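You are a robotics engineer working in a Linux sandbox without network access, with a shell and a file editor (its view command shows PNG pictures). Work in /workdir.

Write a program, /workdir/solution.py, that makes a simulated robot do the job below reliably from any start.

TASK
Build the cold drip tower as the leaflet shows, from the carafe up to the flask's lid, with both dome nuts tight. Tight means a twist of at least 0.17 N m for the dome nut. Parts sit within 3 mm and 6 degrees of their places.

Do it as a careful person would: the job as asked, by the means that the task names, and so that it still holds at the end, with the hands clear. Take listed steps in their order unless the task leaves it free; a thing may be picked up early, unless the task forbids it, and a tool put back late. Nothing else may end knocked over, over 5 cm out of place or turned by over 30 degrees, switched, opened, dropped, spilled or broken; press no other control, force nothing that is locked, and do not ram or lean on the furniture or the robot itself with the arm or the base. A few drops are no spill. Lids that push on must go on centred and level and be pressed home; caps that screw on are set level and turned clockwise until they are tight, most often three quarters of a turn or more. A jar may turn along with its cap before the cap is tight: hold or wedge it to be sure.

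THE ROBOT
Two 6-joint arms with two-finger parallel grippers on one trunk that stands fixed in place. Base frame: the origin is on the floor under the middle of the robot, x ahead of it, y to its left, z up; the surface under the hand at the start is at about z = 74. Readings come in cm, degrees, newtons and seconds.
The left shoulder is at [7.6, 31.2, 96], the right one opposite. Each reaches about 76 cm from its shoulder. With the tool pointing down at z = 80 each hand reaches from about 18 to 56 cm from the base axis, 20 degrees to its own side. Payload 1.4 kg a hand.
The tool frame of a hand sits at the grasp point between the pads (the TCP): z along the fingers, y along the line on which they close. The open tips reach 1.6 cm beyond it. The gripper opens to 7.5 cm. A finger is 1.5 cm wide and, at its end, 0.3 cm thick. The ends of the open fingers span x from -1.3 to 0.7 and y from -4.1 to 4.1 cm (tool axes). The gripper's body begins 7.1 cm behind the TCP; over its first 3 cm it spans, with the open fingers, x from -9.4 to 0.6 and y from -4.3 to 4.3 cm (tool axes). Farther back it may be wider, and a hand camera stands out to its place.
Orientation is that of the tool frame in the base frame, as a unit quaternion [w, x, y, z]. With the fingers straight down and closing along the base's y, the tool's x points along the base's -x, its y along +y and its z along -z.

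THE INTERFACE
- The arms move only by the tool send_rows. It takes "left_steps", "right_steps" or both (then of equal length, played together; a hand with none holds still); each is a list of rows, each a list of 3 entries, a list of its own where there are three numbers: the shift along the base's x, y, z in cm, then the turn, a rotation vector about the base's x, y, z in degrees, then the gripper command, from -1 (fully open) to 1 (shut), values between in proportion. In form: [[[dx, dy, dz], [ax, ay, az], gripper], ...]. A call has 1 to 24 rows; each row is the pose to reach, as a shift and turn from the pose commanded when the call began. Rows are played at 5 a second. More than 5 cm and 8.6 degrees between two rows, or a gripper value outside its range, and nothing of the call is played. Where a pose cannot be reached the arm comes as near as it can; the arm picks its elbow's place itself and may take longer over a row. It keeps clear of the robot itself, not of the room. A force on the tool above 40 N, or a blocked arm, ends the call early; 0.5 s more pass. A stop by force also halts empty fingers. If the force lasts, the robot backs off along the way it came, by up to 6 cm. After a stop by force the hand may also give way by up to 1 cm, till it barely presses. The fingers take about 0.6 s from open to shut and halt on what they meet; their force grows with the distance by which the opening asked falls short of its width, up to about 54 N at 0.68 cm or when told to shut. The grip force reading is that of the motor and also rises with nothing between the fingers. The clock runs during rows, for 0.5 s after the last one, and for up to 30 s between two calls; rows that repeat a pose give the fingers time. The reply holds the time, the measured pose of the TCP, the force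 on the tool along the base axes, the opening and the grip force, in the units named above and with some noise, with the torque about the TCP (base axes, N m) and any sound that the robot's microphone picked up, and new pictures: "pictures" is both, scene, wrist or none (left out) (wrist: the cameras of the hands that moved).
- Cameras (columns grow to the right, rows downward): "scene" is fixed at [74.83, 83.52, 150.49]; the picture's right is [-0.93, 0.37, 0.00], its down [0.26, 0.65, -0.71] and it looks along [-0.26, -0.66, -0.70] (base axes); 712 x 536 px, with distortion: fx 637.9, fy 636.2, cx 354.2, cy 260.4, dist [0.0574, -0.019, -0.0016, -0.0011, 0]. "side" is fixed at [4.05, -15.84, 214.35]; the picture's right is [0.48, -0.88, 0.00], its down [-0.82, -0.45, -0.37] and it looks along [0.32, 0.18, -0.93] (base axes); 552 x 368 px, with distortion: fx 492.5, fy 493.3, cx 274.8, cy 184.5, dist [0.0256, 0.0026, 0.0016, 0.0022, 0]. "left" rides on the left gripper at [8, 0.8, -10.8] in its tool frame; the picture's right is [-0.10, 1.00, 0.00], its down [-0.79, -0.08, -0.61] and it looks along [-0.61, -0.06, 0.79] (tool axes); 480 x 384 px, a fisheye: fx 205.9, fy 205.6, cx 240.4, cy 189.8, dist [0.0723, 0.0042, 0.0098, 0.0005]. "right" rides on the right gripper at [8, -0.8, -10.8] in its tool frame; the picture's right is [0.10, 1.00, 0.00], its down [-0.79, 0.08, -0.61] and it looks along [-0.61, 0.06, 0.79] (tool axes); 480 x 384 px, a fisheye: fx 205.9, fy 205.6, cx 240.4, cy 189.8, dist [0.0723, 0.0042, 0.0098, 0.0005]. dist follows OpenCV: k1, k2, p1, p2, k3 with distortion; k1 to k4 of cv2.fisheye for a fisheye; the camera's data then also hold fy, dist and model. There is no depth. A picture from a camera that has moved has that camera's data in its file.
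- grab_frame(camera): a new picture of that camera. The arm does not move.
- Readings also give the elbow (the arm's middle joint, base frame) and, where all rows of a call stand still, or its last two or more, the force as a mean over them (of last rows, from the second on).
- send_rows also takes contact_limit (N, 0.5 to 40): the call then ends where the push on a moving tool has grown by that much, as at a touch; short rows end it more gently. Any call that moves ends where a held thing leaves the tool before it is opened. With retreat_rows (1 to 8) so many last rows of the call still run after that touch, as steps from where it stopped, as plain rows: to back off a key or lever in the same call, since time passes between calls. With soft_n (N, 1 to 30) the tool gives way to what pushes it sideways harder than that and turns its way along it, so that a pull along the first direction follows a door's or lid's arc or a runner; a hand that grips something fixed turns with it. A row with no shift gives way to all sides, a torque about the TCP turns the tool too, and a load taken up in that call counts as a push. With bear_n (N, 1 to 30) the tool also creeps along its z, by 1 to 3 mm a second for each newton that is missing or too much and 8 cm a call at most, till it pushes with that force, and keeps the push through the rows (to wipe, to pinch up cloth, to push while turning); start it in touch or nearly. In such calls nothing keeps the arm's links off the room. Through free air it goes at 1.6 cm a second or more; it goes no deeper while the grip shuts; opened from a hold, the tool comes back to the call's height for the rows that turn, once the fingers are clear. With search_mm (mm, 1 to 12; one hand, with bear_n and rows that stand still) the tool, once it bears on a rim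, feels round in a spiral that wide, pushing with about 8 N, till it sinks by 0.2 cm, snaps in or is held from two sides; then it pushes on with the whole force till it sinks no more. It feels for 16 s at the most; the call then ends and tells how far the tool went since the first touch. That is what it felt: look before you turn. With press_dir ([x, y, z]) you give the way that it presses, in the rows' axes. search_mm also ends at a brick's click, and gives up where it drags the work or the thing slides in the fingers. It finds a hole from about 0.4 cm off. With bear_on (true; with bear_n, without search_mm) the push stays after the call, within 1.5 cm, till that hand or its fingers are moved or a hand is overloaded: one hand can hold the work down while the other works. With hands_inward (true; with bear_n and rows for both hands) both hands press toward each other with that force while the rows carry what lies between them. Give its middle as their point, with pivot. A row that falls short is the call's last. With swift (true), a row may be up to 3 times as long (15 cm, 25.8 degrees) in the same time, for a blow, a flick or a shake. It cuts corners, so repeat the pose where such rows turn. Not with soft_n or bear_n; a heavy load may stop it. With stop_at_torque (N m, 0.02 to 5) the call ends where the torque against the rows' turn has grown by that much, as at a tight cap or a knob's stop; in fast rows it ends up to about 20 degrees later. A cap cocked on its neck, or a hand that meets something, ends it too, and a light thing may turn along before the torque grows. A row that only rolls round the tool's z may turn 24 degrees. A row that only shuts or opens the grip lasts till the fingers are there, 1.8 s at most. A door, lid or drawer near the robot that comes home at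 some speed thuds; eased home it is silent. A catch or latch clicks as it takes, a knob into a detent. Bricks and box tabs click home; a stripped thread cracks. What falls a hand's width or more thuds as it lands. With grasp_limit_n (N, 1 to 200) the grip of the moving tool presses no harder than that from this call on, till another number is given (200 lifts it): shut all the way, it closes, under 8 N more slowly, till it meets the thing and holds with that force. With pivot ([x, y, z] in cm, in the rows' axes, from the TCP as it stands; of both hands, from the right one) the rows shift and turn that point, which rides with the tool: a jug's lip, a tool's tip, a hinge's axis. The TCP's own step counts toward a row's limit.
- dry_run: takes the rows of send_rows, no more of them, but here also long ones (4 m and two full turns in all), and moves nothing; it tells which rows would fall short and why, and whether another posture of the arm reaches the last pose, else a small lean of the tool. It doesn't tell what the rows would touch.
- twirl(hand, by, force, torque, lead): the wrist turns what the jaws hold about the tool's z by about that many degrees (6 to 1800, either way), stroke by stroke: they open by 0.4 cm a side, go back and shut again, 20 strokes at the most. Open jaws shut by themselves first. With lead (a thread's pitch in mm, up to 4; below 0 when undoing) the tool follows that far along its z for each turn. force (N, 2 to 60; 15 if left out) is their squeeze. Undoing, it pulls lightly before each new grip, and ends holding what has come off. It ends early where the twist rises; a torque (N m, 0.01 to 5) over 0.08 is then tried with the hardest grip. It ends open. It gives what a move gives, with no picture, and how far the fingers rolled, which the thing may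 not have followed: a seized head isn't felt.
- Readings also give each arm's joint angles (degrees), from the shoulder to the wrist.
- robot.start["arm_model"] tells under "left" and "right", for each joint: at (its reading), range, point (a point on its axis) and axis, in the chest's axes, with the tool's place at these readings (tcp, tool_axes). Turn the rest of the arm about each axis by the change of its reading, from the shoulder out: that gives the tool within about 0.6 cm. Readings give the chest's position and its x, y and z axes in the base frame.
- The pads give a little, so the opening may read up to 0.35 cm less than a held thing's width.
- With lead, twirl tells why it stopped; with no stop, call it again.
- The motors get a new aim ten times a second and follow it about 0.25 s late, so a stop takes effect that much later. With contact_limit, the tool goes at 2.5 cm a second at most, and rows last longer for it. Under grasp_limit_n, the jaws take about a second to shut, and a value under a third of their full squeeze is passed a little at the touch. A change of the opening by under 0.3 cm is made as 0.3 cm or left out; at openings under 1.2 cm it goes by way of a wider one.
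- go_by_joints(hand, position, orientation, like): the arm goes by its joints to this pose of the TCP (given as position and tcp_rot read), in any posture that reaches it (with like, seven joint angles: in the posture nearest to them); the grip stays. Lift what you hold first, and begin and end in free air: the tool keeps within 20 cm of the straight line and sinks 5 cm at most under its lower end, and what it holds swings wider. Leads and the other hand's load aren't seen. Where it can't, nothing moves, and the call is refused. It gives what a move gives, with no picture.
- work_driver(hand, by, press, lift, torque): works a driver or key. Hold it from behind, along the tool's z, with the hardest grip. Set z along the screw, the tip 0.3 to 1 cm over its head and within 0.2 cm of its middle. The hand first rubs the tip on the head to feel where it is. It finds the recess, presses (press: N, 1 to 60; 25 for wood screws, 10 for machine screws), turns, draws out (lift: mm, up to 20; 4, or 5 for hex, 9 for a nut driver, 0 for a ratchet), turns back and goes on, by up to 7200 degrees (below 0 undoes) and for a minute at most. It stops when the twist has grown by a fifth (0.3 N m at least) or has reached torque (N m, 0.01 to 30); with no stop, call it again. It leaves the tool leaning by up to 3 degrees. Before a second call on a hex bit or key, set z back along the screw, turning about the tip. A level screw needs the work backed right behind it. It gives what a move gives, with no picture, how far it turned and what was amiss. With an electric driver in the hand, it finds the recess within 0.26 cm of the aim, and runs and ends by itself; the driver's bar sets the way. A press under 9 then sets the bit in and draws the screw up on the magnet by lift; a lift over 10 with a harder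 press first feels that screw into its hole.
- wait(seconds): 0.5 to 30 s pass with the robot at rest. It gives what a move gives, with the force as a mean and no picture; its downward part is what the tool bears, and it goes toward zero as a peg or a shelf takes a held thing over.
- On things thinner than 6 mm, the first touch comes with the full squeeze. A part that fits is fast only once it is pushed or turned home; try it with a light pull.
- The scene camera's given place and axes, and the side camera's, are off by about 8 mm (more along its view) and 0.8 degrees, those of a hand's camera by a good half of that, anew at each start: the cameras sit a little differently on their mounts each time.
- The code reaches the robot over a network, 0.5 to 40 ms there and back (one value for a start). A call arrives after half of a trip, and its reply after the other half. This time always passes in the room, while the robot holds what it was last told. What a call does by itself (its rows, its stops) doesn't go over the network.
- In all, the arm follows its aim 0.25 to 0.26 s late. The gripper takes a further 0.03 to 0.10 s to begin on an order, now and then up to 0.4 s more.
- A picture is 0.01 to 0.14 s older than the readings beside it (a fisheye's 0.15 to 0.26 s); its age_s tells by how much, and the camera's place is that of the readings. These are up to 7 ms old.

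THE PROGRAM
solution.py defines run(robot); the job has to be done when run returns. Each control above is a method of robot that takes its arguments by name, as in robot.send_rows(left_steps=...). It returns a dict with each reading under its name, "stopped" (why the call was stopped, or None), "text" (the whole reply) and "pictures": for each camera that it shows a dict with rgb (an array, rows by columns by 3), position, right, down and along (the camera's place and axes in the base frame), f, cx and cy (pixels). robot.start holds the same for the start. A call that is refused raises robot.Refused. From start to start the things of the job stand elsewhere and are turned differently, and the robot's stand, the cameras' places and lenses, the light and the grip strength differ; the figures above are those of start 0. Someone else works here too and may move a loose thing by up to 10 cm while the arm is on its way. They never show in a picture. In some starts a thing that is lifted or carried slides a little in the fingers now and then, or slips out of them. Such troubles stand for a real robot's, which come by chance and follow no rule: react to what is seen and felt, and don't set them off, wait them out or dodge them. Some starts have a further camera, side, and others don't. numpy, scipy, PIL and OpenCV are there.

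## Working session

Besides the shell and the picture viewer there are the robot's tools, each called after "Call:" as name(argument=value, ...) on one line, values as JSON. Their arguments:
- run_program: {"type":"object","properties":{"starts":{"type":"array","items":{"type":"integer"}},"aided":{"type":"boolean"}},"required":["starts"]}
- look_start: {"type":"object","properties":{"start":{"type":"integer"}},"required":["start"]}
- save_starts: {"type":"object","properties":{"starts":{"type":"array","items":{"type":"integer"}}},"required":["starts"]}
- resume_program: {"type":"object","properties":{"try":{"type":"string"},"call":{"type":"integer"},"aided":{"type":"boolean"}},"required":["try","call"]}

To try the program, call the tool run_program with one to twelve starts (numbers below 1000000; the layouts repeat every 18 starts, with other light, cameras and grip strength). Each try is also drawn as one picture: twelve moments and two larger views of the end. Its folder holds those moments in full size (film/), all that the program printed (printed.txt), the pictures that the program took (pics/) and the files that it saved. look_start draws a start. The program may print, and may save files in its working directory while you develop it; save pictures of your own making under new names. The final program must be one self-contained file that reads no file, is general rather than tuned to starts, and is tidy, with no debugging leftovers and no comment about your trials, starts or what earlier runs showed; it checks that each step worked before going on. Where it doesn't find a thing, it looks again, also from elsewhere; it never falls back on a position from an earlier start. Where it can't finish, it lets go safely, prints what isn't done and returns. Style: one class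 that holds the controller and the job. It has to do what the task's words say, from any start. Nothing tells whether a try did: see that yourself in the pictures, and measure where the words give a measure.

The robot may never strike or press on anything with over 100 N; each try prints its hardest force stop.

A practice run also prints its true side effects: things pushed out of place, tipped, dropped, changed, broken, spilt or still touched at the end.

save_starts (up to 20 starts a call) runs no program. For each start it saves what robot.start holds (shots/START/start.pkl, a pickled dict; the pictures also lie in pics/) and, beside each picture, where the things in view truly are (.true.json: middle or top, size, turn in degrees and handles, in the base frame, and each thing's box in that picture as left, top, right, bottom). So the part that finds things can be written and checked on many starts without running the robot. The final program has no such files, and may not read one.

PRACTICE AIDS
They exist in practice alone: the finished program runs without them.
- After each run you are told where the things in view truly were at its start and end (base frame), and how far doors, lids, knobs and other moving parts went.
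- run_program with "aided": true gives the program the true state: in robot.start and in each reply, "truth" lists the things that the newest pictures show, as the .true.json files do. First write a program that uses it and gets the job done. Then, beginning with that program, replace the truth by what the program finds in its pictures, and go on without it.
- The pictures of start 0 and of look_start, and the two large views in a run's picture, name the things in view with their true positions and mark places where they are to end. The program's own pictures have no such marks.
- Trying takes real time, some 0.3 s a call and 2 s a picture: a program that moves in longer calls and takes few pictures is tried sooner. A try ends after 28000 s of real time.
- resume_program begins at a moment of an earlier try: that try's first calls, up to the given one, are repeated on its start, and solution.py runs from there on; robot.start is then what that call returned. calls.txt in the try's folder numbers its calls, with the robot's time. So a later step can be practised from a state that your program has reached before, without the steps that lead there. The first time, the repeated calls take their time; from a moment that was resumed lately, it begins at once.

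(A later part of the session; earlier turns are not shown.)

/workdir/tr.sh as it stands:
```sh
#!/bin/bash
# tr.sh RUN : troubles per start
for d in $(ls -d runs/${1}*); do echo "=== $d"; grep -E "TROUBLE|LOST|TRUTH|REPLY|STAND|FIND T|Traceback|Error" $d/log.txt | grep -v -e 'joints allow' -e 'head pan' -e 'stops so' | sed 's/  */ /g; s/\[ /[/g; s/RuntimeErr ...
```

Call:
run_program(starts=[54,55,58,64,66,69,56,68,79,70,67,59], aided=true)

```text
start 54: the program ran to its end; ended at 1401 s after 998 calls; force stops 0; side effects: tower lid is still touched; picture: runs/055_start54/film.png
truly, at the start (base frame, cm): drip tower base middle [52.6, 10.1, 87.8], turned -18.0 degrees; small carafe middle [56.6, 52.0, 78.7], turned -83.0 degrees; drip collar middle [48.2, 51.8, 75.5], turned 81.0 degrees; tower shelf middle [60.3, -12.4, 76.1], turned 69.0 degrees; tower shelf middle [49.7, -18.9, 76.2], turned -89.0 degrees; spacer tube middle [42.2, -9.0, 79.6], turned -89.0 degrees; spacer tube middle [42.7, -29.0, 79.6], turned -89.0 degrees; grounds beaker middle [57.6, 43.6, 78.0], turned -83.0 degrees; stem filter middle [48.2, 42.4, 76.7], turned -83.0 degrees; spreader dish middle [49.2, 34.0, 75.2], turned -83.0 degrees; drip valve middle [41.0, -19.1, 76.4], turned -89.0 degrees; flask seal middle [38.2, 45.8, 75.5], turned -83.0 degrees; water flask middle [58.6, 35.1, 79.1], turned -83.0 degrees; flask lid middle [39.3, 36.8, 75.9], turned -83.0 degrees; dome nut middle [36.6, -11.7, 75.6], turned 91.0 degrees; dome nut middle [37.0, -26.7, 75.6], turned 91.0 degrees
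truly, at the end (base frame, cm): drip tower base middle [38.4, 4.7, 87.8], turned -78.0 degrees; small carafe middle [38.5, 4.7, 79.9], turned -70.0 degrees; drip collar middle [38.6, 4.7, 84.4], turned 22.0 degrees; tower shelf middle [38.4, 4.7, 99.8], turned 102.0 degrees; tower shelf middle [38.5, 4.8, 88.1], turned -78.0 degrees; spacer tube middle [36.9, 12.3, 93.9], turned -86.0 degrees; spacer tube middle [40.1, -2.9, 93.9], turned -42.0 degrees; grounds beaker middle [38.5, 4.7, 91.1], turned -52.0 degrees; stem filter middle [38.6, 4.7, 91.4], turned -107.0 degrees; spreader dish middle [38.6, 4.7, 94.9], turned -97.0 degrees; drip valve middle [38.5, 4.7, 100.2], turned -51.0 degrees; flask seal middle [38.5, 4.7, 102.0], turned -143.0 degrees; water flask middle [38.5, 4.8, 106.0], turned -120.0 degrees; flask lid middle [48.4, -0.9, 118.6], turned -177.0 degrees; dome nut middle [40.0, -3.0, 101.6], turned 93.0 degrees; dome nut middle [36.9, 12.3, 101.6], turned -3.0 degrees
Stopped: there is no place to put the lid down. Not done: lid
The left hand stays where it is: there is no place to put the lid down
parts 14 wall 2803 cpu 246

start 55: the program ran to its end; ended at 635 s after 432 calls; force stops 0; side effects: none; picture: runs/055_start55/film.png
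truly, at the start (base frame, cm): drip tower base middle [44.9, 5.9, 87.8], turned -33.0 degrees; small carafe middle [52.7, 45.9, 78.7], turned -94.0 degrees; drip collar middle [43.2, 46.5, 75.5], turned -94.0 degrees; tower shelf middle [57.0, -20.7, 76.1], turned -80.0 degrees; tower shelf middle [46.1, -24.1, 76.2], turned -91.0 degrees; spacer tube middle [39.0, -14.0, 79.6], turned -91.0 degrees; spacer tube middle [38.8, -34.0, 79.6], turned -91.0 degrees; grounds beaker middle [52.1, 37.4, 78.0], turned -94.0 degrees; stem filter middle [45.0, 39.1, 76.7], turned -112.0 degrees; spreader dish middle [42.1, 29.5, 75.2], turned -94.0 degrees; drip valve middle [37.4, -24.0, 76.4], turned -91.0 degrees; flask seal middle [33.5, 43.1, 75.5], turned -94.0 degrees; water flask middle [51.6, 29.0, 79.1], turned -94.0 degrees; flask lid middle [32.9, 34.1, 75.9], turned -94.0 degrees; dome nut middle [33.3, -16.4, 75.6], turned 89.0 degrees; dome nut middle [33.2, -31.4, 75.6], turned 89.0 degrees
truly, at the end (base frame, cm): drip tower base middle [35.3, 0.2, 87.8], turned -25.0 degrees; small carafe middle [35.3, 0.1, 79.9], turned 167.0 degrees; drip collar middle [35.2, 0.2, 84.4], turned 167.0 degrees; tower shelf middle [57.0, -20.9, 76.1], turned -80.0 degrees; tower shelf middle [35.3, 0.2, 88.1], turned -25.0 degrees; spacer tube middle [42.4, -3.2, 93.9], turned -96.0 degrees; spacer tube middle [28.2, 3.5, 93.9], turned 82.0 degrees; grounds beaker middle [35.4, 0.2, 91.1], turned -173.0 degrees; stem filter middle [35.5, 0.2, 91.4], turned 168.0 degrees; spreader dish middle [35.4, 0.1, 94.9], turned 163.0 degrees; drip valve middle [37.4, -24.2, 76.4], turned -91.0 degrees; flask seal middle [33.5, 43.1, 75.5], turned -94.0 degrees; water flask middle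 [51.6, 29.0, 79.1], turned -94.0 degrees; flask lid middle [32.9, 34.1, 75.9], turned -94.0 degrees; dome nut middle [33.3, -16.7, 75.6], turned 89.0 degrees; dome nut middle [33.1, -31.7, 75.6], turned 89.0 degrees
Stopped: cannot find the base. Not done: spacer, shelf, nut, nut, valve, seal, flask, lid
parts 7 wall 935 cpu 113

start 58: the simulator could not run this start; take another

start 64: the program ran to its end; ended at 1126 s after 840 calls; force stops 0; side effects: none; picture: runs/055_start64/film.png
truly, at the start (base frame, cm): drip tower base middle [46.7, 10.6, 87.8], turned 175.0 degrees; small carafe middle [58.0, 44.0, 78.7], turned -89.0 degrees; drip collar middle [50.8, 46.4, 75.5], turned -72.0 degrees; tower shelf middle [65.3, -28.5, 75.8], turned 65.0 degrees; tower shelf middle [51.5, -23.8, 76.2], turned -90.0 degrees; spacer tube middle [44.3, -13.8, 79.6], turned -90.0 degrees; spacer tube middle [44.3, -33.8, 79.6], turned -90.0 degrees; grounds beaker middle [58.2, 35.5, 78.0], turned -89.0 degrees; stem filter middle [48.7, 35.3, 76.7], turned -89.0 degrees; spreader dish middle [48.9, 26.8, 75.2], turned -89.0 degrees; drip valve middle [42.8, -23.8, 76.4], turned -90.0 degrees; flask seal middle [39.1, 39.6, 75.5], turned -89.0 degrees; water flask middle [58.4, 27.0, 79.1], turned -89.0 degrees; flask lid middle [39.3, 30.6, 75.9], turned -89.0 degrees; dome nut middle [38.6, -16.3, 75.6], turned 90.0 degrees; dome nut middle [38.6, -31.3, 75.6], turned 90.0 degrees
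truly, at the end (base frame, cm): drip tower base middle [39.5, 4.2, 87.8], turned 91.0 degrees; small carafe middle [39.5, 4.2, 79.9], turned -87.0 degrees; drip collar middle [39.6, 4.2, 84.4], turned -89.0 degrees; tower shelf middle [39.5, 4.2, 99.8], turned 91.0 degrees; tower shelf middle [39.5, 4.1, 88.1], turned -89.0 degrees; spacer tube middle [39.4, 11.9, 93.9], turned -95.0 degrees; spacer tube middle [39.7, -3.6, 93.9], turned -57.0 degrees; grounds beaker middle [39.5, 4.2, 91.1], turned -64.0 degrees; stem filter middle [39.6, 4.3, 91.4], turned -119.0 degrees; spreader dish middle [39.6, 4.2, 94.9], turned -95.0 degrees; drip valve middle [39.5, 4.2, 100.2], turned -59.0 degrees; flask seal middle [39.5, 4.2, 101.9], turned -142.0 degrees; water flask middle [39.4, 4.3, 105.9], turned -117.0 degrees; flask lid middle [39.4, 4.3, 111.5], turned -149.0 degrees; dome nut middle [39.3, 12.0, 101.6], turned 67.0 degrees; dome nut middle [39.7, -3.6, 101.6], turned 104.0 degrees
The tower is built.
parts 15 wall 2148 cpu 145

start 66: the program ran to its end; ended at 1143 s after 834 calls; force stops 0; side effects: none; picture: runs/055_start66/film.png
truly, at the start (base frame, cm): drip tower base middle [39.5, 4.7, 87.8], turned -124.0 degrees; small carafe middle [48.8, 44.7, 78.7], turned -90.0 degrees; drip collar middle [39.3, 44.7, 75.5], turned -90.0 degrees; tower shelf middle [52.9, -29.0, 76.0], turned -77.0 degrees; tower shelf middle [41.5, -23.8, 76.2], turned -90.0 degrees; spacer tube middle [34.3, -13.8, 79.6], turned -90.0 degrees; spacer tube middle [34.3, -33.8, 79.6], turned -90.0 degrees; grounds beaker middle [48.8, 36.2, 78.0], turned -90.0 degrees; stem filter middle [39.3, 36.2, 76.7], turned -90.0 degrees; spreader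 dish middle [39.3, 27.7, 75.2], turned -90.0 degrees; drip valve middle [32.8, -23.8, 76.4], turned -90.0 degrees; flask seal middle [29.8, 40.7, 75.5], turned -90.0 degrees; water flask middle [48.8, 27.7, 79.1], turned -90.0 degrees; flask lid middle [29.8, 31.7, 75.9], turned -90.0 degrees; dome nut middle [28.6, -16.3, 75.6], turned 90.0 degrees; dome nut middle [28.6, -31.3, 75.6], turned 90.0 degrees
truly, at the end (base frame, cm): drip tower base middle [38.1, 1.6, 87.8], turned -175.0 degrees; small carafe middle [38.1, 1.6, 79.9], turned -166.0 degrees; drip collar middle [38.2, 1.6, 84.4], turned -176.0 degrees; tower shelf middle [38.1, 1.7, 99.8], turned -175.0 degrees; tower shelf middle [38.1, 1.6, 88.1], turned 5.0 degrees; spacer tube middle [45.9, 2.3, 93.9], turned -101.0 degrees; spacer tube middle [30.4, 1.0, 93.9], turned 14.0 degrees; grounds beaker middle [38.2, 1.5, 91.1], turned -144.0 degrees; stem filter middle [38.0, 1.5, 91.4], turned -163.0 degrees; spreader dish middle [38.2, 1.4, 94.9], turned -173.0 degrees; drip valve middle [38.1, 1.6, 100.2], turned -97.0 degrees; flask seal middle [38.1, 1.7, 101.9], turned 151.0 degrees; water flask middle [38.1, 1.7, 105.9], turned -129.0 degrees; flask lid middle [38.1, 1.7, 111.5], turned 153.0 degrees; dome nut middle [45.8, 2.3, 101.6], turned 88.0 degrees; dome nut middle [30.3, 1.0, 101.6], turned 36.0 degrees
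The tower is built.
parts 15 wall 2287 cpu 152

start 69: the program ran to its end; ended at 1465 s after 1063 calls; force stops 0; side effects: none; picture: runs/055_start69/film.png
truly, at the start (base frame, cm): drip tower base middle [36.7, 11.8, 87.8], turned 177.0 degrees; small carafe middle [43.3, 50.0, 78.7], turned -93.0 degrees; drip collar middle [35.8, 50.1, 75.5], turned -29.0 degrees; tower shelf middle [47.3, -22.7, 76.1], turned -116.0 degrees; tower shelf middle [36.3, -19.0, 76.2], turned -91.0 degrees; spacer tube middle [29.3, -8.8, 79.6], turned -91.0 degrees; spacer tube middle [28.9, -28.8, 79.6], turned -91.0 degrees; grounds beaker middle [42.9, 41.5, 78.0], turned -93.0 degrees; stem filter middle [33.4, 42.0, 76.7], turned -93.0 degrees; spreader dish middle [32.9, 33.5, 75.2], turned -93.0 degrees; drip valve middle [27.6, -18.8, 76.4], turned -91.0 degrees; flask seal middle [24.1, 47.0, 75.5], turned -93.0 degrees; water flask middle [42.4, 33.0, 79.1], turned -93.0 degrees; flask lid middle [23.7, 38.0, 75.9], turned -93.0 degrees; dome nut middle [23.6, -11.2, 75.6], turned 89.0 degrees; dome nut middle [23.3, -26.2, 75.6], turned 89.0 degrees
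truly, at the end (base frame, cm): drip tower base middle [36.6, 12.2, 87.8], turned 176.0 degrees; small carafe middle [36.7, 12.2, 79.9], turned 141.0 degrees; drip collar middle [36.7, 12.2, 84.4], turned -154.0 degrees; tower shelf middle [36.7, 12.2, 99.8], turned 176.0 degrees; tower shelf middle [36.6, 12.2, 88.1], turned -4.0 degrees; spacer tube middle [44.4, 11.7, 93.9], turned -63.0 degrees; spacer tube middle [28.8, 12.7, 93.9], turned 20.0 degrees; grounds beaker middle [36.6, 12.2, 91.1], turned -168.0 degrees; stem filter middle [36.5, 12.2, 91.4], turned 174.0 degrees; spreader dish middle [36.6, 12.2, 94.9], turned 144.0 degrees; drip valve middle [36.7, 12.2, 100.2], turned -138.0 degrees; flask seal middle [36.7, 12.1, 101.9], turned 120.0 degrees; water flask middle [36.7, 12.1, 105.9], turned -130.0 degrees; flask lid middle [36.7, 12.1, 111.5], turned 145.0 degrees; dome nut middle [44.4, 11.7, 101.6], turned 125.0 degrees; dome nut middle [28.8, 12.7, 101.6], turned 36.0 degrees
The tower is built.
parts 15 wall 3475 cpu 172

start 56: the program ran to its end; ended at 1208 s after 873 calls; force stops 0; side effects: none; picture: runs/055_start56/film.png
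truly, at the start (base frame, cm): drip tower base middle [38.2, 8.0, 87.8], turned -140.0 degrees; small carafe middle [43.7, 45.0, 78.7], turned -95.0 degrees; drip collar middle [34.2, 45.8, 75.5], turned -95.0 degrees; tower shelf middle [48.9, -17.4, 76.1], turned -111.0 degrees; tower shelf middle [35.4, -20.6, 76.2], turned 82.0 degrees; spacer tube middle [29.6, -13.8, 79.6], turned -94.0 degrees; spacer tube middle [28.3, -33.8, 79.6], turned -94.0 degrees; grounds beaker middle [42.9, 36.5, 78.0], turned -95.0 degrees; stem filter middle [32.3, 39.0, 76.7], turned 59.0 degrees; spreader dish middle [32.8, 28.8, 75.2], turned -95.0 degrees; drip valve middle [27.5, -23.7, 76.4], turned -94.0 degrees; flask seal middle [24.4, 42.6, 75.5], turned -95.0 degrees; water flask middle [42.2, 28.0, 79.1], turned -95.0 degrees; flask lid middle [23.6, 33.6, 75.9], turned -95.0 degrees; dome nut middle [23.8, -16.0, 75.6], turned 86.0 degrees; dome nut middle [22.8, -30.9, 75.6], turned 86.0 degrees
truly, at the end (base frame, cm): drip tower base middle [38.1, 3.2, 87.8], turned -177.0 degrees; small carafe middle [38.2, 3.1, 79.9], turned -167.0 degrees; drip collar middle [38.2, 3.1, 84.4], turned -158.0 degrees; tower shelf middle [38.1, 3.1, 88.1], turned 3.0 degrees; tower shelf middle [38.2, 3.2, 99.8], turned -177.0 degrees; spacer tube middle [30.3, 2.8, 93.9], turned -173.0 degrees; spacer tube middle [45.9, 3.7, 93.9], turned 0.0 degrees; grounds beaker middle [38.1, 3.1, 91.1], turned -144.0 degrees; stem filter middle [38.1, 3.2, 91.4], turned -19.0 degrees; spreader dish middle [38.0, 3.1, 94.9], turned -157.0 degrees; drip valve middle [38.2, 3.2, 100.2], turned -137.0 degrees; flask seal middle [38.2, 3.2, 101.9], turned 131.0 degrees; water flask middle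 [38.3, 3.1, 105.9], turned -134.0 degrees; flask lid middle [38.3, 3.1, 111.5], turned 129.0 degrees; dome nut middle [30.3, 2.7, 101.6], turned -58.0 degrees; dome nut middle [45.9, 3.6, 101.6], turned 0.0 degrees
The tower is built.
parts 15 wall 2374 cpu 176

start 68: the program ran to its end; ended at 1092 s after 783 calls; force stops 0; side effects: none; picture: runs/055_start68/film.png
truly, at the start (base frame, cm): drip tower base middle [35.1, 12.2, 87.8], turned 151.0 degrees; small carafe middle [43.0, 52.1, 78.7], turned -87.0 degrees; drip collar middle [35.5, 51.0, 75.5], turned 103.0 degrees; tower shelf middle [37.5, -3.6, 75.4], turned 0.0 degrees; tower shelf middle [36.5, -18.8, 76.2], turned -90.0 degrees; spacer tube middle [29.3, -8.8, 79.6], turned -90.0 degrees; spacer tube middle [29.3, -28.8, 79.6], turned -90.0 degrees; grounds beaker middle [43.3, 43.6, 78.0], turned -87.0 degrees; stem filter middle [33.9, 43.1, 76.7], turned -87.0 degrees; spreader dish middle [34.2, 34.7, 75.2], turned -87.0 degrees; drip valve middle [27.8, -18.8, 76.4], turned -90.0 degrees; flask seal middle [24.2, 47.2, 75.5], turned -87.0 degrees; water flask middle [43.7, 35.1, 79.1], turned -87.0 degrees; flask lid middle [24.6, 38.2, 75.9], turned -87.0 degrees; dome nut middle [23.6, -11.3, 75.6], turned 90.0 degrees; dome nut middle [23.6, -26.3, 75.6], turned 90.0 degrees
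truly, at the end (base frame, cm): drip tower base middle [35.1, 12.2, 87.8], turned 151.0 degrees; small carafe middle [35.1, 12.1, 79.9], turned -36.0 degrees; drip collar middle [35.1, 12.1, 84.4], turned 5.0 degrees; tower shelf middle [35.2, 12.2, 99.8], turned -29.0 degrees; tower shelf middle [35.2, 12.1, 88.1], turned -29.0 degrees; spacer tube middle [28.3, 16.0, 93.9], turned -111.0 degrees; spacer tube middle [42.0, 8.4, 93.9], turned 25.0 degrees; grounds beaker middle [35.3, 12.1, 91.1], turned -168.0 degrees; stem filter middle [35.2, 12.3, 91.4], turned -82.0 degrees; spreader dish middle [35.3, 12.1, 94.9], turned -168.0 degrees; drip valve middle [35.1, 12.2, 100.2], turned -138.0 degrees; flask seal middle [35.1, 12.3, 102.0], turned 127.0 degrees; water flask middle [35.0, 12.3, 106.0], turned -124.0 degrees; flask lid middle [35.1, 12.3, 111.6], turned 139.0 degrees; dome nut middle [28.3, 15.9, 101.6], turned 114.0 degrees; dome nut middle [42.0, 8.4, 101.6], turned 18.0 degrees
The tower is built.
parts 15 wall 2136 cpu 179

start 79: the program ran to its end; ended at 1283 s after 910 calls; force stops 0; side effects: tower funnel broken; picture: runs/055_start79/film.png
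truly, at the start (base frame, cm): drip tower base middle [62.3, 8.3, 87.8], turned 147.0 degrees; small carafe middle [63.8, 44.7, 78.7], turned -90.0 degrees; drip collar middle [54.3, 44.7, 75.5], turned -90.0 degrees; tower shelf middle [69.4, -19.0, 75.9], turned -92.0 degrees; tower shelf middle [56.1, -23.0, 76.2], turned -92.0 degrees; spacer tube middle [49.3, -12.7, 79.6], turned -92.0 degrees; spacer tube middle [48.5, -32.7, 79.6], turned -92.0 degrees; grounds beaker middle [63.8, 36.2, 78.0], turned -90.0 degrees; stem filter middle [52.7, 38.4, 76.7], turned -84.0 degrees; spreader dish middle [54.3, 27.7, 75.2], turned -90.0 degrees; drip valve middle [47.4, -22.6, 76.4], turned -92.0 degrees; flask seal middle [44.8, 40.7, 75.5], turned -90.0 degrees; water flask middle [63.8, 27.7, 79.1], turned -90.0 degrees; flask lid middle [44.8, 31.7, 75.9], turned -90.0 degrees; dome nut middle [43.5, -15.0, 75.6], turned 88.0 degrees; dome nut middle [42.9, -30.0, 75.6], turned 88.0 degrees
truly, at the end (base frame, cm): drip tower base middle [45.5, 2.7, 87.8], turned 89.0 degrees; small carafe middle [45.5, 2.6, 79.9], turned -105.0 degrees; drip collar middle [-845.1, 244.7, -5998.9], turned -75.0 degrees; tower shelf middle [45.5, 2.7, 99.8], turned -91.0 degrees; tower shelf middle [45.6, 2.7, 88.1], turned -91.0 degrees; spacer tube middle [45.7, 10.4, 93.9], turned -112.0 degrees; spacer tube middle [45.4, -5.2, 93.9], turned -58.0 degrees; grounds beaker middle [45.7, 2.7, 91.1], turned -66.0 degrees; stem filter middle [45.8, 2.7, 91.4], turned -123.0 degrees; spreader dish middle [45.6, 2.7, 94.9], turned -115.0 degrees; drip valve middle [45.5, 2.7, 100.2], turned -54.0 degrees; flask seal middle [45.5, 2.7, 101.9], turned -133.0 degrees; water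 flask middle [45.5, 2.7, 105.9], turned -123.0 degrees; flask lid middle [45.5, 2.8, 111.5], turned -135.0 degrees; dome nut middle [45.6, 10.5, 101.6], turned 59.0 degrees; dome nut middle [45.4, -5.1, 101.6], turned 91.0 degrees
The tower is built.
parts 15 wall 2486 cpu 198

start 70: the program ran to its end; ended at 1192 s after 880 calls; force stops 0; side effects: none; picture: runs/055_start70/film.png
truly, at the start (base frame, cm): drip tower base middle [39.9, 7.9, 87.8], turned 133.0 degrees; small carafe middle [42.9, 48.2, 78.7], turned 108.0 degrees; drip collar middle [33.4, 46.6, 75.5], turned -87.0 degrees; tower shelf middle [47.1, -17.1, 76.1], turned 85.0 degrees; tower shelf middle [38.1, -26.5, 76.0], turned 87.0 degrees; spacer tube middle [28.2, -14.1, 79.6], turned -92.0 degrees; spacer tube middle [27.6, -34.0, 79.6], turned -92.0 degrees; grounds beaker middle [43.3, 38.6, 78.0], turned -87.0 degrees; stem filter middle [33.8, 38.1, 76.7], turned -87.0 degrees; spreader dish middle [34.3, 29.6, 75.2], turned -87.0 degrees; drip valve middle [26.4, -24.0, 76.4], turned -92.0 degrees; flask seal middle [24.1, 42.2, 75.5], turned -87.0 degrees; water flask middle [43.7, 30.1, 79.1], turned -87.0 degrees; flask lid middle [24.6, 33.2, 75.9], turned -87.0 degrees; dome nut middle [22.4, -16.4, 75.6], turned 88.0 degrees; dome nut middle [22.0, -31.4, 75.6], turned 88.0 degrees
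truly, at the end (base frame, cm): drip tower base middle [39.9, 7.9, 87.8], turned 133.0 degrees; small carafe middle [39.8, 7.9, 79.9], turned 150.0 degrees; drip collar middle [39.9, 7.9, 84.4], turned -40.0 degrees; tower shelf middle [39.9, 7.9, 99.8], turned 133.0 degrees; tower shelf middle [39.9, 7.8, 88.1], turned 133.0 degrees; spacer tube middle [34.6, 13.6, 93.9], turned -144.0 degrees; spacer tube middle [45.3, 2.3, 93.9], turned 30.0 degrees; grounds beaker middle [39.9, 7.8, 91.1], turned -27.0 degrees; stem filter middle [39.9, 7.9, 91.4], turned -109.0 degrees; spreader dish middle [39.9, 7.8, 94.9], turned -76.0 degrees; drip valve middle [40.0, 7.9, 100.2], turned -129.0 degrees; flask seal middle [40.0, 7.9, 102.0], turned 147.0 degrees; water flask middle [39.9, 8.0, 106.0], turned -119.0 degrees; flask lid middle [39.8, 8.1, 111.6], turned 146.0 degrees; dome nut middle [45.2, 2.2, 101.6], turned -146.0 degrees; dome nut middle [34.5, 13.6, 101.6], turned 44.0 degrees
The tower is built.
parts 15 wall 2351 cpu 154

start 67: the program ran to its end; ended at 1587 s after 1020 calls; force stops 0; side effects: none; picture: runs/055_start67/film.png
truly, at the start (base frame, cm): drip tower base middle [50.9, 12.1, 87.8], turned 92.0 degrees; small carafe middle [61.7, 49.7, 78.7], turned -91.0 degrees; drip collar middle [52.2, 49.9, 75.5], turned -91.0 degrees; tower shelf middle [70.3, -3.0, 75.7], turned 64.0 degrees; tower shelf middle [56.2, -22.4, 76.1], turned -109.0 degrees; spacer tube middle [49.1, -7.3, 79.6], turned -93.0 degrees; spacer tube middle [48.2, -27.3, 79.6], turned -93.0 degrees; grounds beaker middle [61.6, 41.2, 78.0], turned -91.0 degrees; stem filter middle [52.1, 41.4, 76.7], turned -91.0 degrees; spreader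 dish middle [51.9, 32.9, 75.2], turned -91.0 degrees; drip valve middle [47.1, -17.2, 76.4], turned -93.0 degrees; flask seal middle [42.7, 46.1, 75.5], turned -91.0 degrees; water flask middle [61.4, 32.7, 79.1], turned -91.0 degrees; flask lid middle [42.5, 37.1, 75.9], turned -91.0 degrees; dome nut middle [43.3, -9.5, 75.6], turned 87.0 degrees; dome nut middle [42.6, -24.5, 75.6], turned 87.0 degrees
truly, at the end (base frame, cm): drip tower base middle [46.0, 7.5, 87.8], turned 80.0 degrees; small carafe middle [46.1, 7.5, 79.9], turned -89.0 degrees; drip collar middle [46.2, 7.5, 84.4], turned -107.0 degrees; tower shelf middle [46.1, 7.5, 99.8], turned 80.0 degrees; tower shelf middle [46.1, 7.6, 88.1], turned -100.0 degrees; spacer tube middle [47.5, 15.2, 93.9], turned -140.0 degrees; spacer tube middle [44.7, -0.1, 93.9], turned -78.0 degrees; grounds beaker middle [46.1, 7.6, 91.1], turned -72.0 degrees; stem filter middle [46.2, 7.6, 91.4], turned -134.0 degrees; spreader dish middle [46.0, 7.6, 94.9], turned -94.0 degrees; drip valve middle [47.1, -17.7, 76.4], turned -92.0 degrees; flask seal middle [42.7, 46.1, 75.5], turned -91.0 degrees; water flask middle [61.4, 32.7, 79.1], turned -91.0 degrees; flask lid middle [42.5, 37.1, 75.9], turned -91.0 degrees; dome nut middle [47.4, 15.2, 101.6], turned 62.0 degrees; dome nut middle [44.6, -0.1, 101.6], turned 59.0 degrees
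Stopped: cannot find the base. Not done: nut, valve, seal, flask, lid
parts 10 wall 3762 cpu 316

start 59: the program ran to its end; ended at 1196 s after 888 calls; force stops 0; side effects: none; picture: runs/055_start59/film.png
truly, at the start (base frame, cm): drip tower base middle [38.7, 12.9, 87.8], turned -148.0 degrees; small carafe middle [43.2, 50.1, 78.7], turned -95.0 degrees; drip collar middle [33.8, 51.0, 75.5], turned -95.0 degrees; tower shelf middle [48.0, -14.7, 76.1], turned -73.0 degrees; tower shelf middle [36.8, -18.6, 76.2], turned -87.0 degrees; spacer tube middle [29.1, -9.0, 79.6], turned -87.0 degrees; spacer tube middle [30.1, -28.9, 79.6], turned -87.0 degrees; grounds beaker middle [41.1, 42.5, 78.0], turned -24.0 degrees; stem filter middle [33.0, 42.6, 76.7], turned -95.0 degrees; spreader dish middle [32.2, 34.1, 75.2], turned -95.0 degrees; drip valve middle [28.1, -19.0, 76.4], turned -87.0 degrees; flask seal middle [23.9, 47.9, 75.5], turned -95.0 degrees; water flask middle [41.6, 33.2, 79.1], turned -95.0 degrees; flask lid middle [23.1, 39.0, 75.9], turned -95.0 degrees; dome nut middle [23.5, -11.8, 75.6], turned 93.0 degrees; dome nut middle [24.3, -26.7, 75.6], turned 93.0 degrees
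truly, at the end (base frame, cm): drip tower base middle [38.1, 6.4, 87.8], turned -178.0 degrees; small carafe middle [38.1, 6.4, 79.9], turned -143.0 degrees; drip collar middle [38.2, 6.3, 84.4], turned -169.0 degrees; tower shelf middle [38.2, 6.4, 99.8], turned 2.0 degrees; tower shelf middle [38.2, 6.4, 88.1], turned 2.0 degrees; spacer tube middle [30.4, 6.1, 93.9], turned -72.0 degrees; spacer tube middle [45.9, 6.6, 93.9], turned 24.0 degrees; grounds beaker middle [38.1, 6.3, 91.1], turned -90.0 degrees; stem filter middle [38.2, 6.1, 91.4], turned -162.0 degrees; spreader dish middle [38.1, 6.2, 94.9], turned 146.0 degrees; drip valve middle [38.1, 6.4, 100.2], turned -128.0 degrees; flask seal middle [38.1, 6.5, 102.0], turned 111.0 degrees; water flask middle [38.1, 6.4, 105.9], turned -131.0 degrees; flask lid middle [38.1, 6.5, 111.6], turned 136.0 degrees; dome nut middle [30.3, 6.1, 101.6], turned 112.0 degrees; dome nut middle [45.9, 6.7, 101.6], turned 125.0 degrees
The tower is built.
parts 15 wall 2485 cpu 139
```

```bash
cd /workdir; W=210 N=16 ./tr.sh 055
```

```text
=== runs/055_start54
[34 76s] FIND TOWER
[54 121s] REPLY the left forearm leant on something, up to 8 N 
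[57 123s] REPLY the left forearm leant on something, up to 13 N 
[60 124s] REPLY the left forearm leant on something, up to 10 N 
[72 133s] REPLY the left forearm leant on something, up to 12 N 
[75 138s] REPLY the left forearm leant on something, up to 15 N 
[78 140s] REPLY the left forearm leant on something, up to 12 N 
[82 143s] REPLY the left forearm leant on something, up to 6 N 
[94 149s] REPLY the left forearm leant on something, up to 8 N 
[100 156s] REPLY the left forearm leant on something, up to 9 N 
[103 160s] REPLY the left forearm leant on something, up to 12 N 
[106 162s] REPLY the left forearm leant on something, up to 8 N 
[110 164s] REPLY the left forearm leant on something, up to 4 N 
[113 166s] REPLY the left forearm leant on something, up to 8 N 
[116 168s] REPLY the left forearm leant on something, up to 10 N 
[122 172s] REPLY the left forearm leant on something, up to 13 N 
=== runs/055_start55
[34 60s] FIND TOWER
[287 387s] TROUBLE ('the spacer is not down in its place') add_part:953
[357 467s] TROUBLE ('stopped in row 11 (left hand): the held thing left the tool') drive:412 < follow:417 < glide:421 < go:476 < travel:481 < bring:721 < seat:782
[357 467s] LOST spacer [21.86 1.72 108.2 ] gap 0.0
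[360 472s] TRUTH elsewhere base [35.3, 0.2, 87.8] tilt 0 yaw -25.0
[360 472s] TRUTH elsewhere carafe [35.3, 0.1, 79.9] tilt 0 yaw 167.0
[360 472s] TRUTH elsewhere collar [35.2, 0.2, 84.4] tilt 0 yaw 167.0
[360 472s] TRUTH elsewhere shelf [35.3, 0.2, 88.1] tilt 0 yaw -25.0
[360 472s] TRUTH elsewhere spacer [42.4, -3.2, 93.9] tilt 0 yaw -96.0
[360 472s] TRUTH elsewhere spacer [28.2, 3.5, 93.9] tilt 0 yaw 82.0
[360 472s] TRUTH elsewhere beaker [35.4, 0.2, 91.1] tilt 0 yaw -173.0
[360 472s] TRUTH elsewhere filter [35.5, 0.2, 91.4] tilt 0 yaw 168.0
[360 472s] TRUTH elsewhere dish [35.4, 0.1, 94.9] tilt 0 yaw 163.0
[362 476s] TROUBLE ('no hand can take the spacer to its place') fetch:711
[362 476s] FIND TOWER
[378 512s] TROUBLE ('cannot find the base') find_tower:1003 < recover:1023
=== runs/055_start56
[35 69s] FIND TOWER
[411 533s] STAND nut [37.5 -15.5 74.4] (0,)
[427 560s] TRUTH elsewhere nut [45.2, -14.1, 75.6] tilt 0 yaw -42.0
[427 560s] TROUBLE ('the nut is not where it was') close_on:576 < pick:599 < fetch:702
[445 596s] STAND nut [40.5 -15.5 74.4] (0,)
=== runs/055_start59
[34 61s] FIND TOWER
=== runs/055_start64
[34 64s] FIND TOWER
=== runs/055_start66
[34 65s] FIND TOWER
[366 473s] STAND shelf [41.61 -23.99 75.55] (0,)
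=== runs/055_start67
[35 67s] FIND TOWER
[127 195s] STAND shelf [56.01 -17.45 75.54] (0,)
[135 214s] TROUBLE ('the shelf has turned in the fingers') check_grip:769 < stand:739 < fetch:704
[135 214s] STAND shelf [56.02 -17.45 75.54] (0,)
[139 228s] TROUBLE ('the shelf has turned in the fingers') check_grip:769 < stand:739 < fetch:704
[139 228s] STAND shelf [56.03 -17.46 75.54] (12,)
[417 594s] STAND shelf [56.08 -17.39 75.53] (0,)
[431 648s] TROUBLE ('the shelf is not where it was') close_on:576 < pick:599 < fetch:702
[835 1312s] TRUTH elsewhere shelf [45.8, 8.5, 100.0] tilt 2 yaw 90.0
[840 1322s] REPLY right hand out of reach, approached as far as the arm can row 1 (row 1: the arm can't take that pose from this posture; short by 0.0 cm and 4.0 degrees)
[842 1324s] TRUTH elsewhere base [46.0, 7.6, 87.8] tilt 0 yaw 80.0
[842 1324s] TRUTH elsewhere carafe [46.1, 7.6, 79.9] tilt 0 yaw -89.0
[842 1324s] TRUTH elsewhere collar [46.2, 7.6, 84.4] tilt 0 yaw -107.0
[842 1324s] TRUTH elsewhere shelf [46.1, 7.6, 99.8] tilt 0 yaw 80.0
[842 1324s] TRUTH elsewhere shelf [46.1, 7.7, 88.1] tilt 0 yaw -100.0
[842 1324s] TRUTH elsewhere spacer [47.4, 15.3, 93.9] tilt 0 yaw -140.0
=== runs/055_start68
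[331 451s] STAND shelf [45.04 -18.62 75.54] (0,)
=== runs/055_start69
[25 47s] TROUBLE ('stopped in row 11 (left hand): the held thing left the tool') drive:412 < follow:417 < glide:421 < go:476 < travel:481 < bring:721 < seat:782
[25 47s] LOST carafe [36.06 64.35 78.7 ] gap 2.16
[29 54s] TRUTH elsewhere carafe [31.9, 67.8, 76.9] tilt 90 yaw -141.0
[171 259s] TROUBLE ('the beaker is not in the hand as it should be') pick:605 < fetch:702
[174 263s] TRUTH elsewhere beaker [44.2, 41.3, 78.0] tilt 0 yaw -83.0
[176 267s] TRUTH elsewhere beaker [43.0, 46.2, 78.0] tilt 0 yaw -83.0
[176 267s] TROUBLE ('the beaker is not where it was') close_on:576 < pick:599 < fetch:702
[844 1186s] TROUBLE ('the nut does not get tight') screw:898
=== runs/055_start70
[63 99s] TRUTH elsewhere filter [37.4, 40.5, 76.7] tilt 0 yaw -86.0
[356 457s] TROUBLE ('the shelf is not where it was') close_on:576 < pick:599 < fetch:702
[556 757s] STAND nut [42. -15.5 74.4] (0,)
=== runs/055_start79
[34 76s] FIND TOWER
[259 368s] TRUTH elsewhere collar [-845.1, 244.7, -5998.9] tilt 0 yaw -75.0
[330 452s] TROUBLE ('the spacer has turned in the fingers') check_grip:769 < line_up:799 < seat:787
[330 452s] STAND spacer [42. 17.5 74. ] (0,)
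[553 764s] TRUTH elsewhere nut [50.5, -19.3, 75.6] tilt 0 yaw 88.0
[553 764s] TROUBLE ('the nut is not where it was') close_on:576 < pick:599 < fetch:702
[591 837s] STAND nut [45. -15.5 74.4] (0,)
```

```bash
cd /workdir; ls; cat lg.sh tr.sh go.sh; wc -l dev/*.py; ls runs | tail -15
```

```text
dev
go.sh
lg.sh
pics
runs
shots
solution.py
start0
tr.sh
v
#!/bin/bash
# lg.sh run [from-pattern] : short log
f=$(ls -d /workdir/runs/${1}*/ | head -1)log.txt
[ -d /workdir/runs/$1 ] && f=/workdir/runs/$1/log.txt
grep -v -e "${X:- look }" -e '^  File' -e '^    ' -e 'joints allow' -e 'head pan' -e 'stops so far' -e 'REPLY stopped' $f | sed -n "/${2:-.}/,\$p" | sed 's/  */ /g; s/\[ /[/g' | cut -c1-${W:-190}
#!/bin/bash
# tr.sh RUN : troubles per start
for d in $(ls -d runs/${1}*); do echo "=== $d"; grep -E "TROUBLE|LOST|TRUTH|REPLY|STAND|FIND T|Traceback|Error" $d/log.txt | grep -v -e 'joints allow' -e 'head pan' -e 'stops so' | sed 's/  */ /g; s/\[ /[/g; s/RuntimeError//; s/; the commanded pose is now the measured one//; s/ < persist:[0-9]*//; s/ < add_part:[0-9]*//' | awk '{k=$0; sub(/^\[[^]]*\] /,"",k); if(k!=p)print; p=k}' | cut -c1-${W:-170} | head -${N:-14}; done
#!/bin/bash
# usage: go.sh [state.pkl] ['python action body']
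cat > /workdir/solution.py <<EOT
import os; os.environ['OMP_NUM_THREADS']=os.environ['OPENBLAS_NUM_THREADS']='1'
import sys; sys.path.insert(0,'/workdir/dev')
import debug
from debug import *
def action(b):
    ${2:-b.build()}
def run(robot): debug.run(robot,'$1',action)
EOT
    98 dev/arm.py
    14 dev/blur.py
    16 dev/cache.py
    59 dev/cam.py
    22 dev/carry1.py
   133 dev/debug.py
    14 dev/depth.py
    94 dev/dv.py
   231 dev/e1.py
     9 dev/edit.py
    22 dev/errmodel.py
    53 dev/fitfingers.py
    28 dev/fitshape.py
    27 dev/flask1.py
    28 dev/fr.py
     8 dev/fr2.py
    16 dev/fr3.py
    13 dev/fr4.py
   126 dev/geo.py
  1180 dev/job.py
   998 dev/job_048.py
  1026 dev/job_050.py
  1090 dev/job_051.py
   585 dev/job_v1.py
   659 dev/job_v2.py
   672 dev/job_v3.py
   894 dev/job_v4.py
   908 dev/job_v5.py
    59 dev/kin.py
    48 dev/lab.py
    34 dev/nut1.py
    11 dev/nut2.py
    13 dev/o1.py
    10 dev/o2.py
    22 dev/o3.py
     7 dev/o4.py
    23 dev/o5.py
    19 dev/o6.py
    13 dev/parts_view.py
    13 dev/pass1.py
   618 dev/plan.py
   519 dev/plan_050.py
   530 dev/plan_051.py
   258 dev/plan_v2.py
   260 dev/plan_v3.py
   455 dev/plan_v4.py
   455 dev/plan_v5.py
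    18 dev/q1.py
    11 dev/q2.py
    18 dev/q3.py
    14 dev/q4.py
    37 dev/q5.py
    14 dev/q6.py
    12 dev/q7.py
    18 dev/q8.py
    47 dev/seal1.py
   204 dev/shapes.py
   183 dev/shapes_051.py
    16 dev/sheet.py
    39 dev/shelf1.py
    23 dev/show.py
     8 dev/site1.py
    15 dev/site2.py
    24 dev/site3.py
    14 dev/site4.py
    16 dev/site5.py
     8 dev/site6.py
    18 dev/site7.py
     9 dev/t1.py
    16 dev/t10.py
    22 dev/t11.py
    24 dev/t2.py
    20 dev/t3.py
    16 dev/t4.py
    20 dev/t5.py
    12 dev/t6.py
     7 dev/t7.py
    15 dev/t8.py
    15 dev/t9.py
    23 dev/tones.py
    13 dev/top.py
   335 dev/vision.py
   326 dev/vision_051.py
    34 dev/world.py
 14054 total
051_start61
052_start3
053_start50
054_start50
055_start54
055_start55
055_start56
055_start59
055_start64
055_start66
055_start67
055_start68
055_start69
055_start70
055_start79
```

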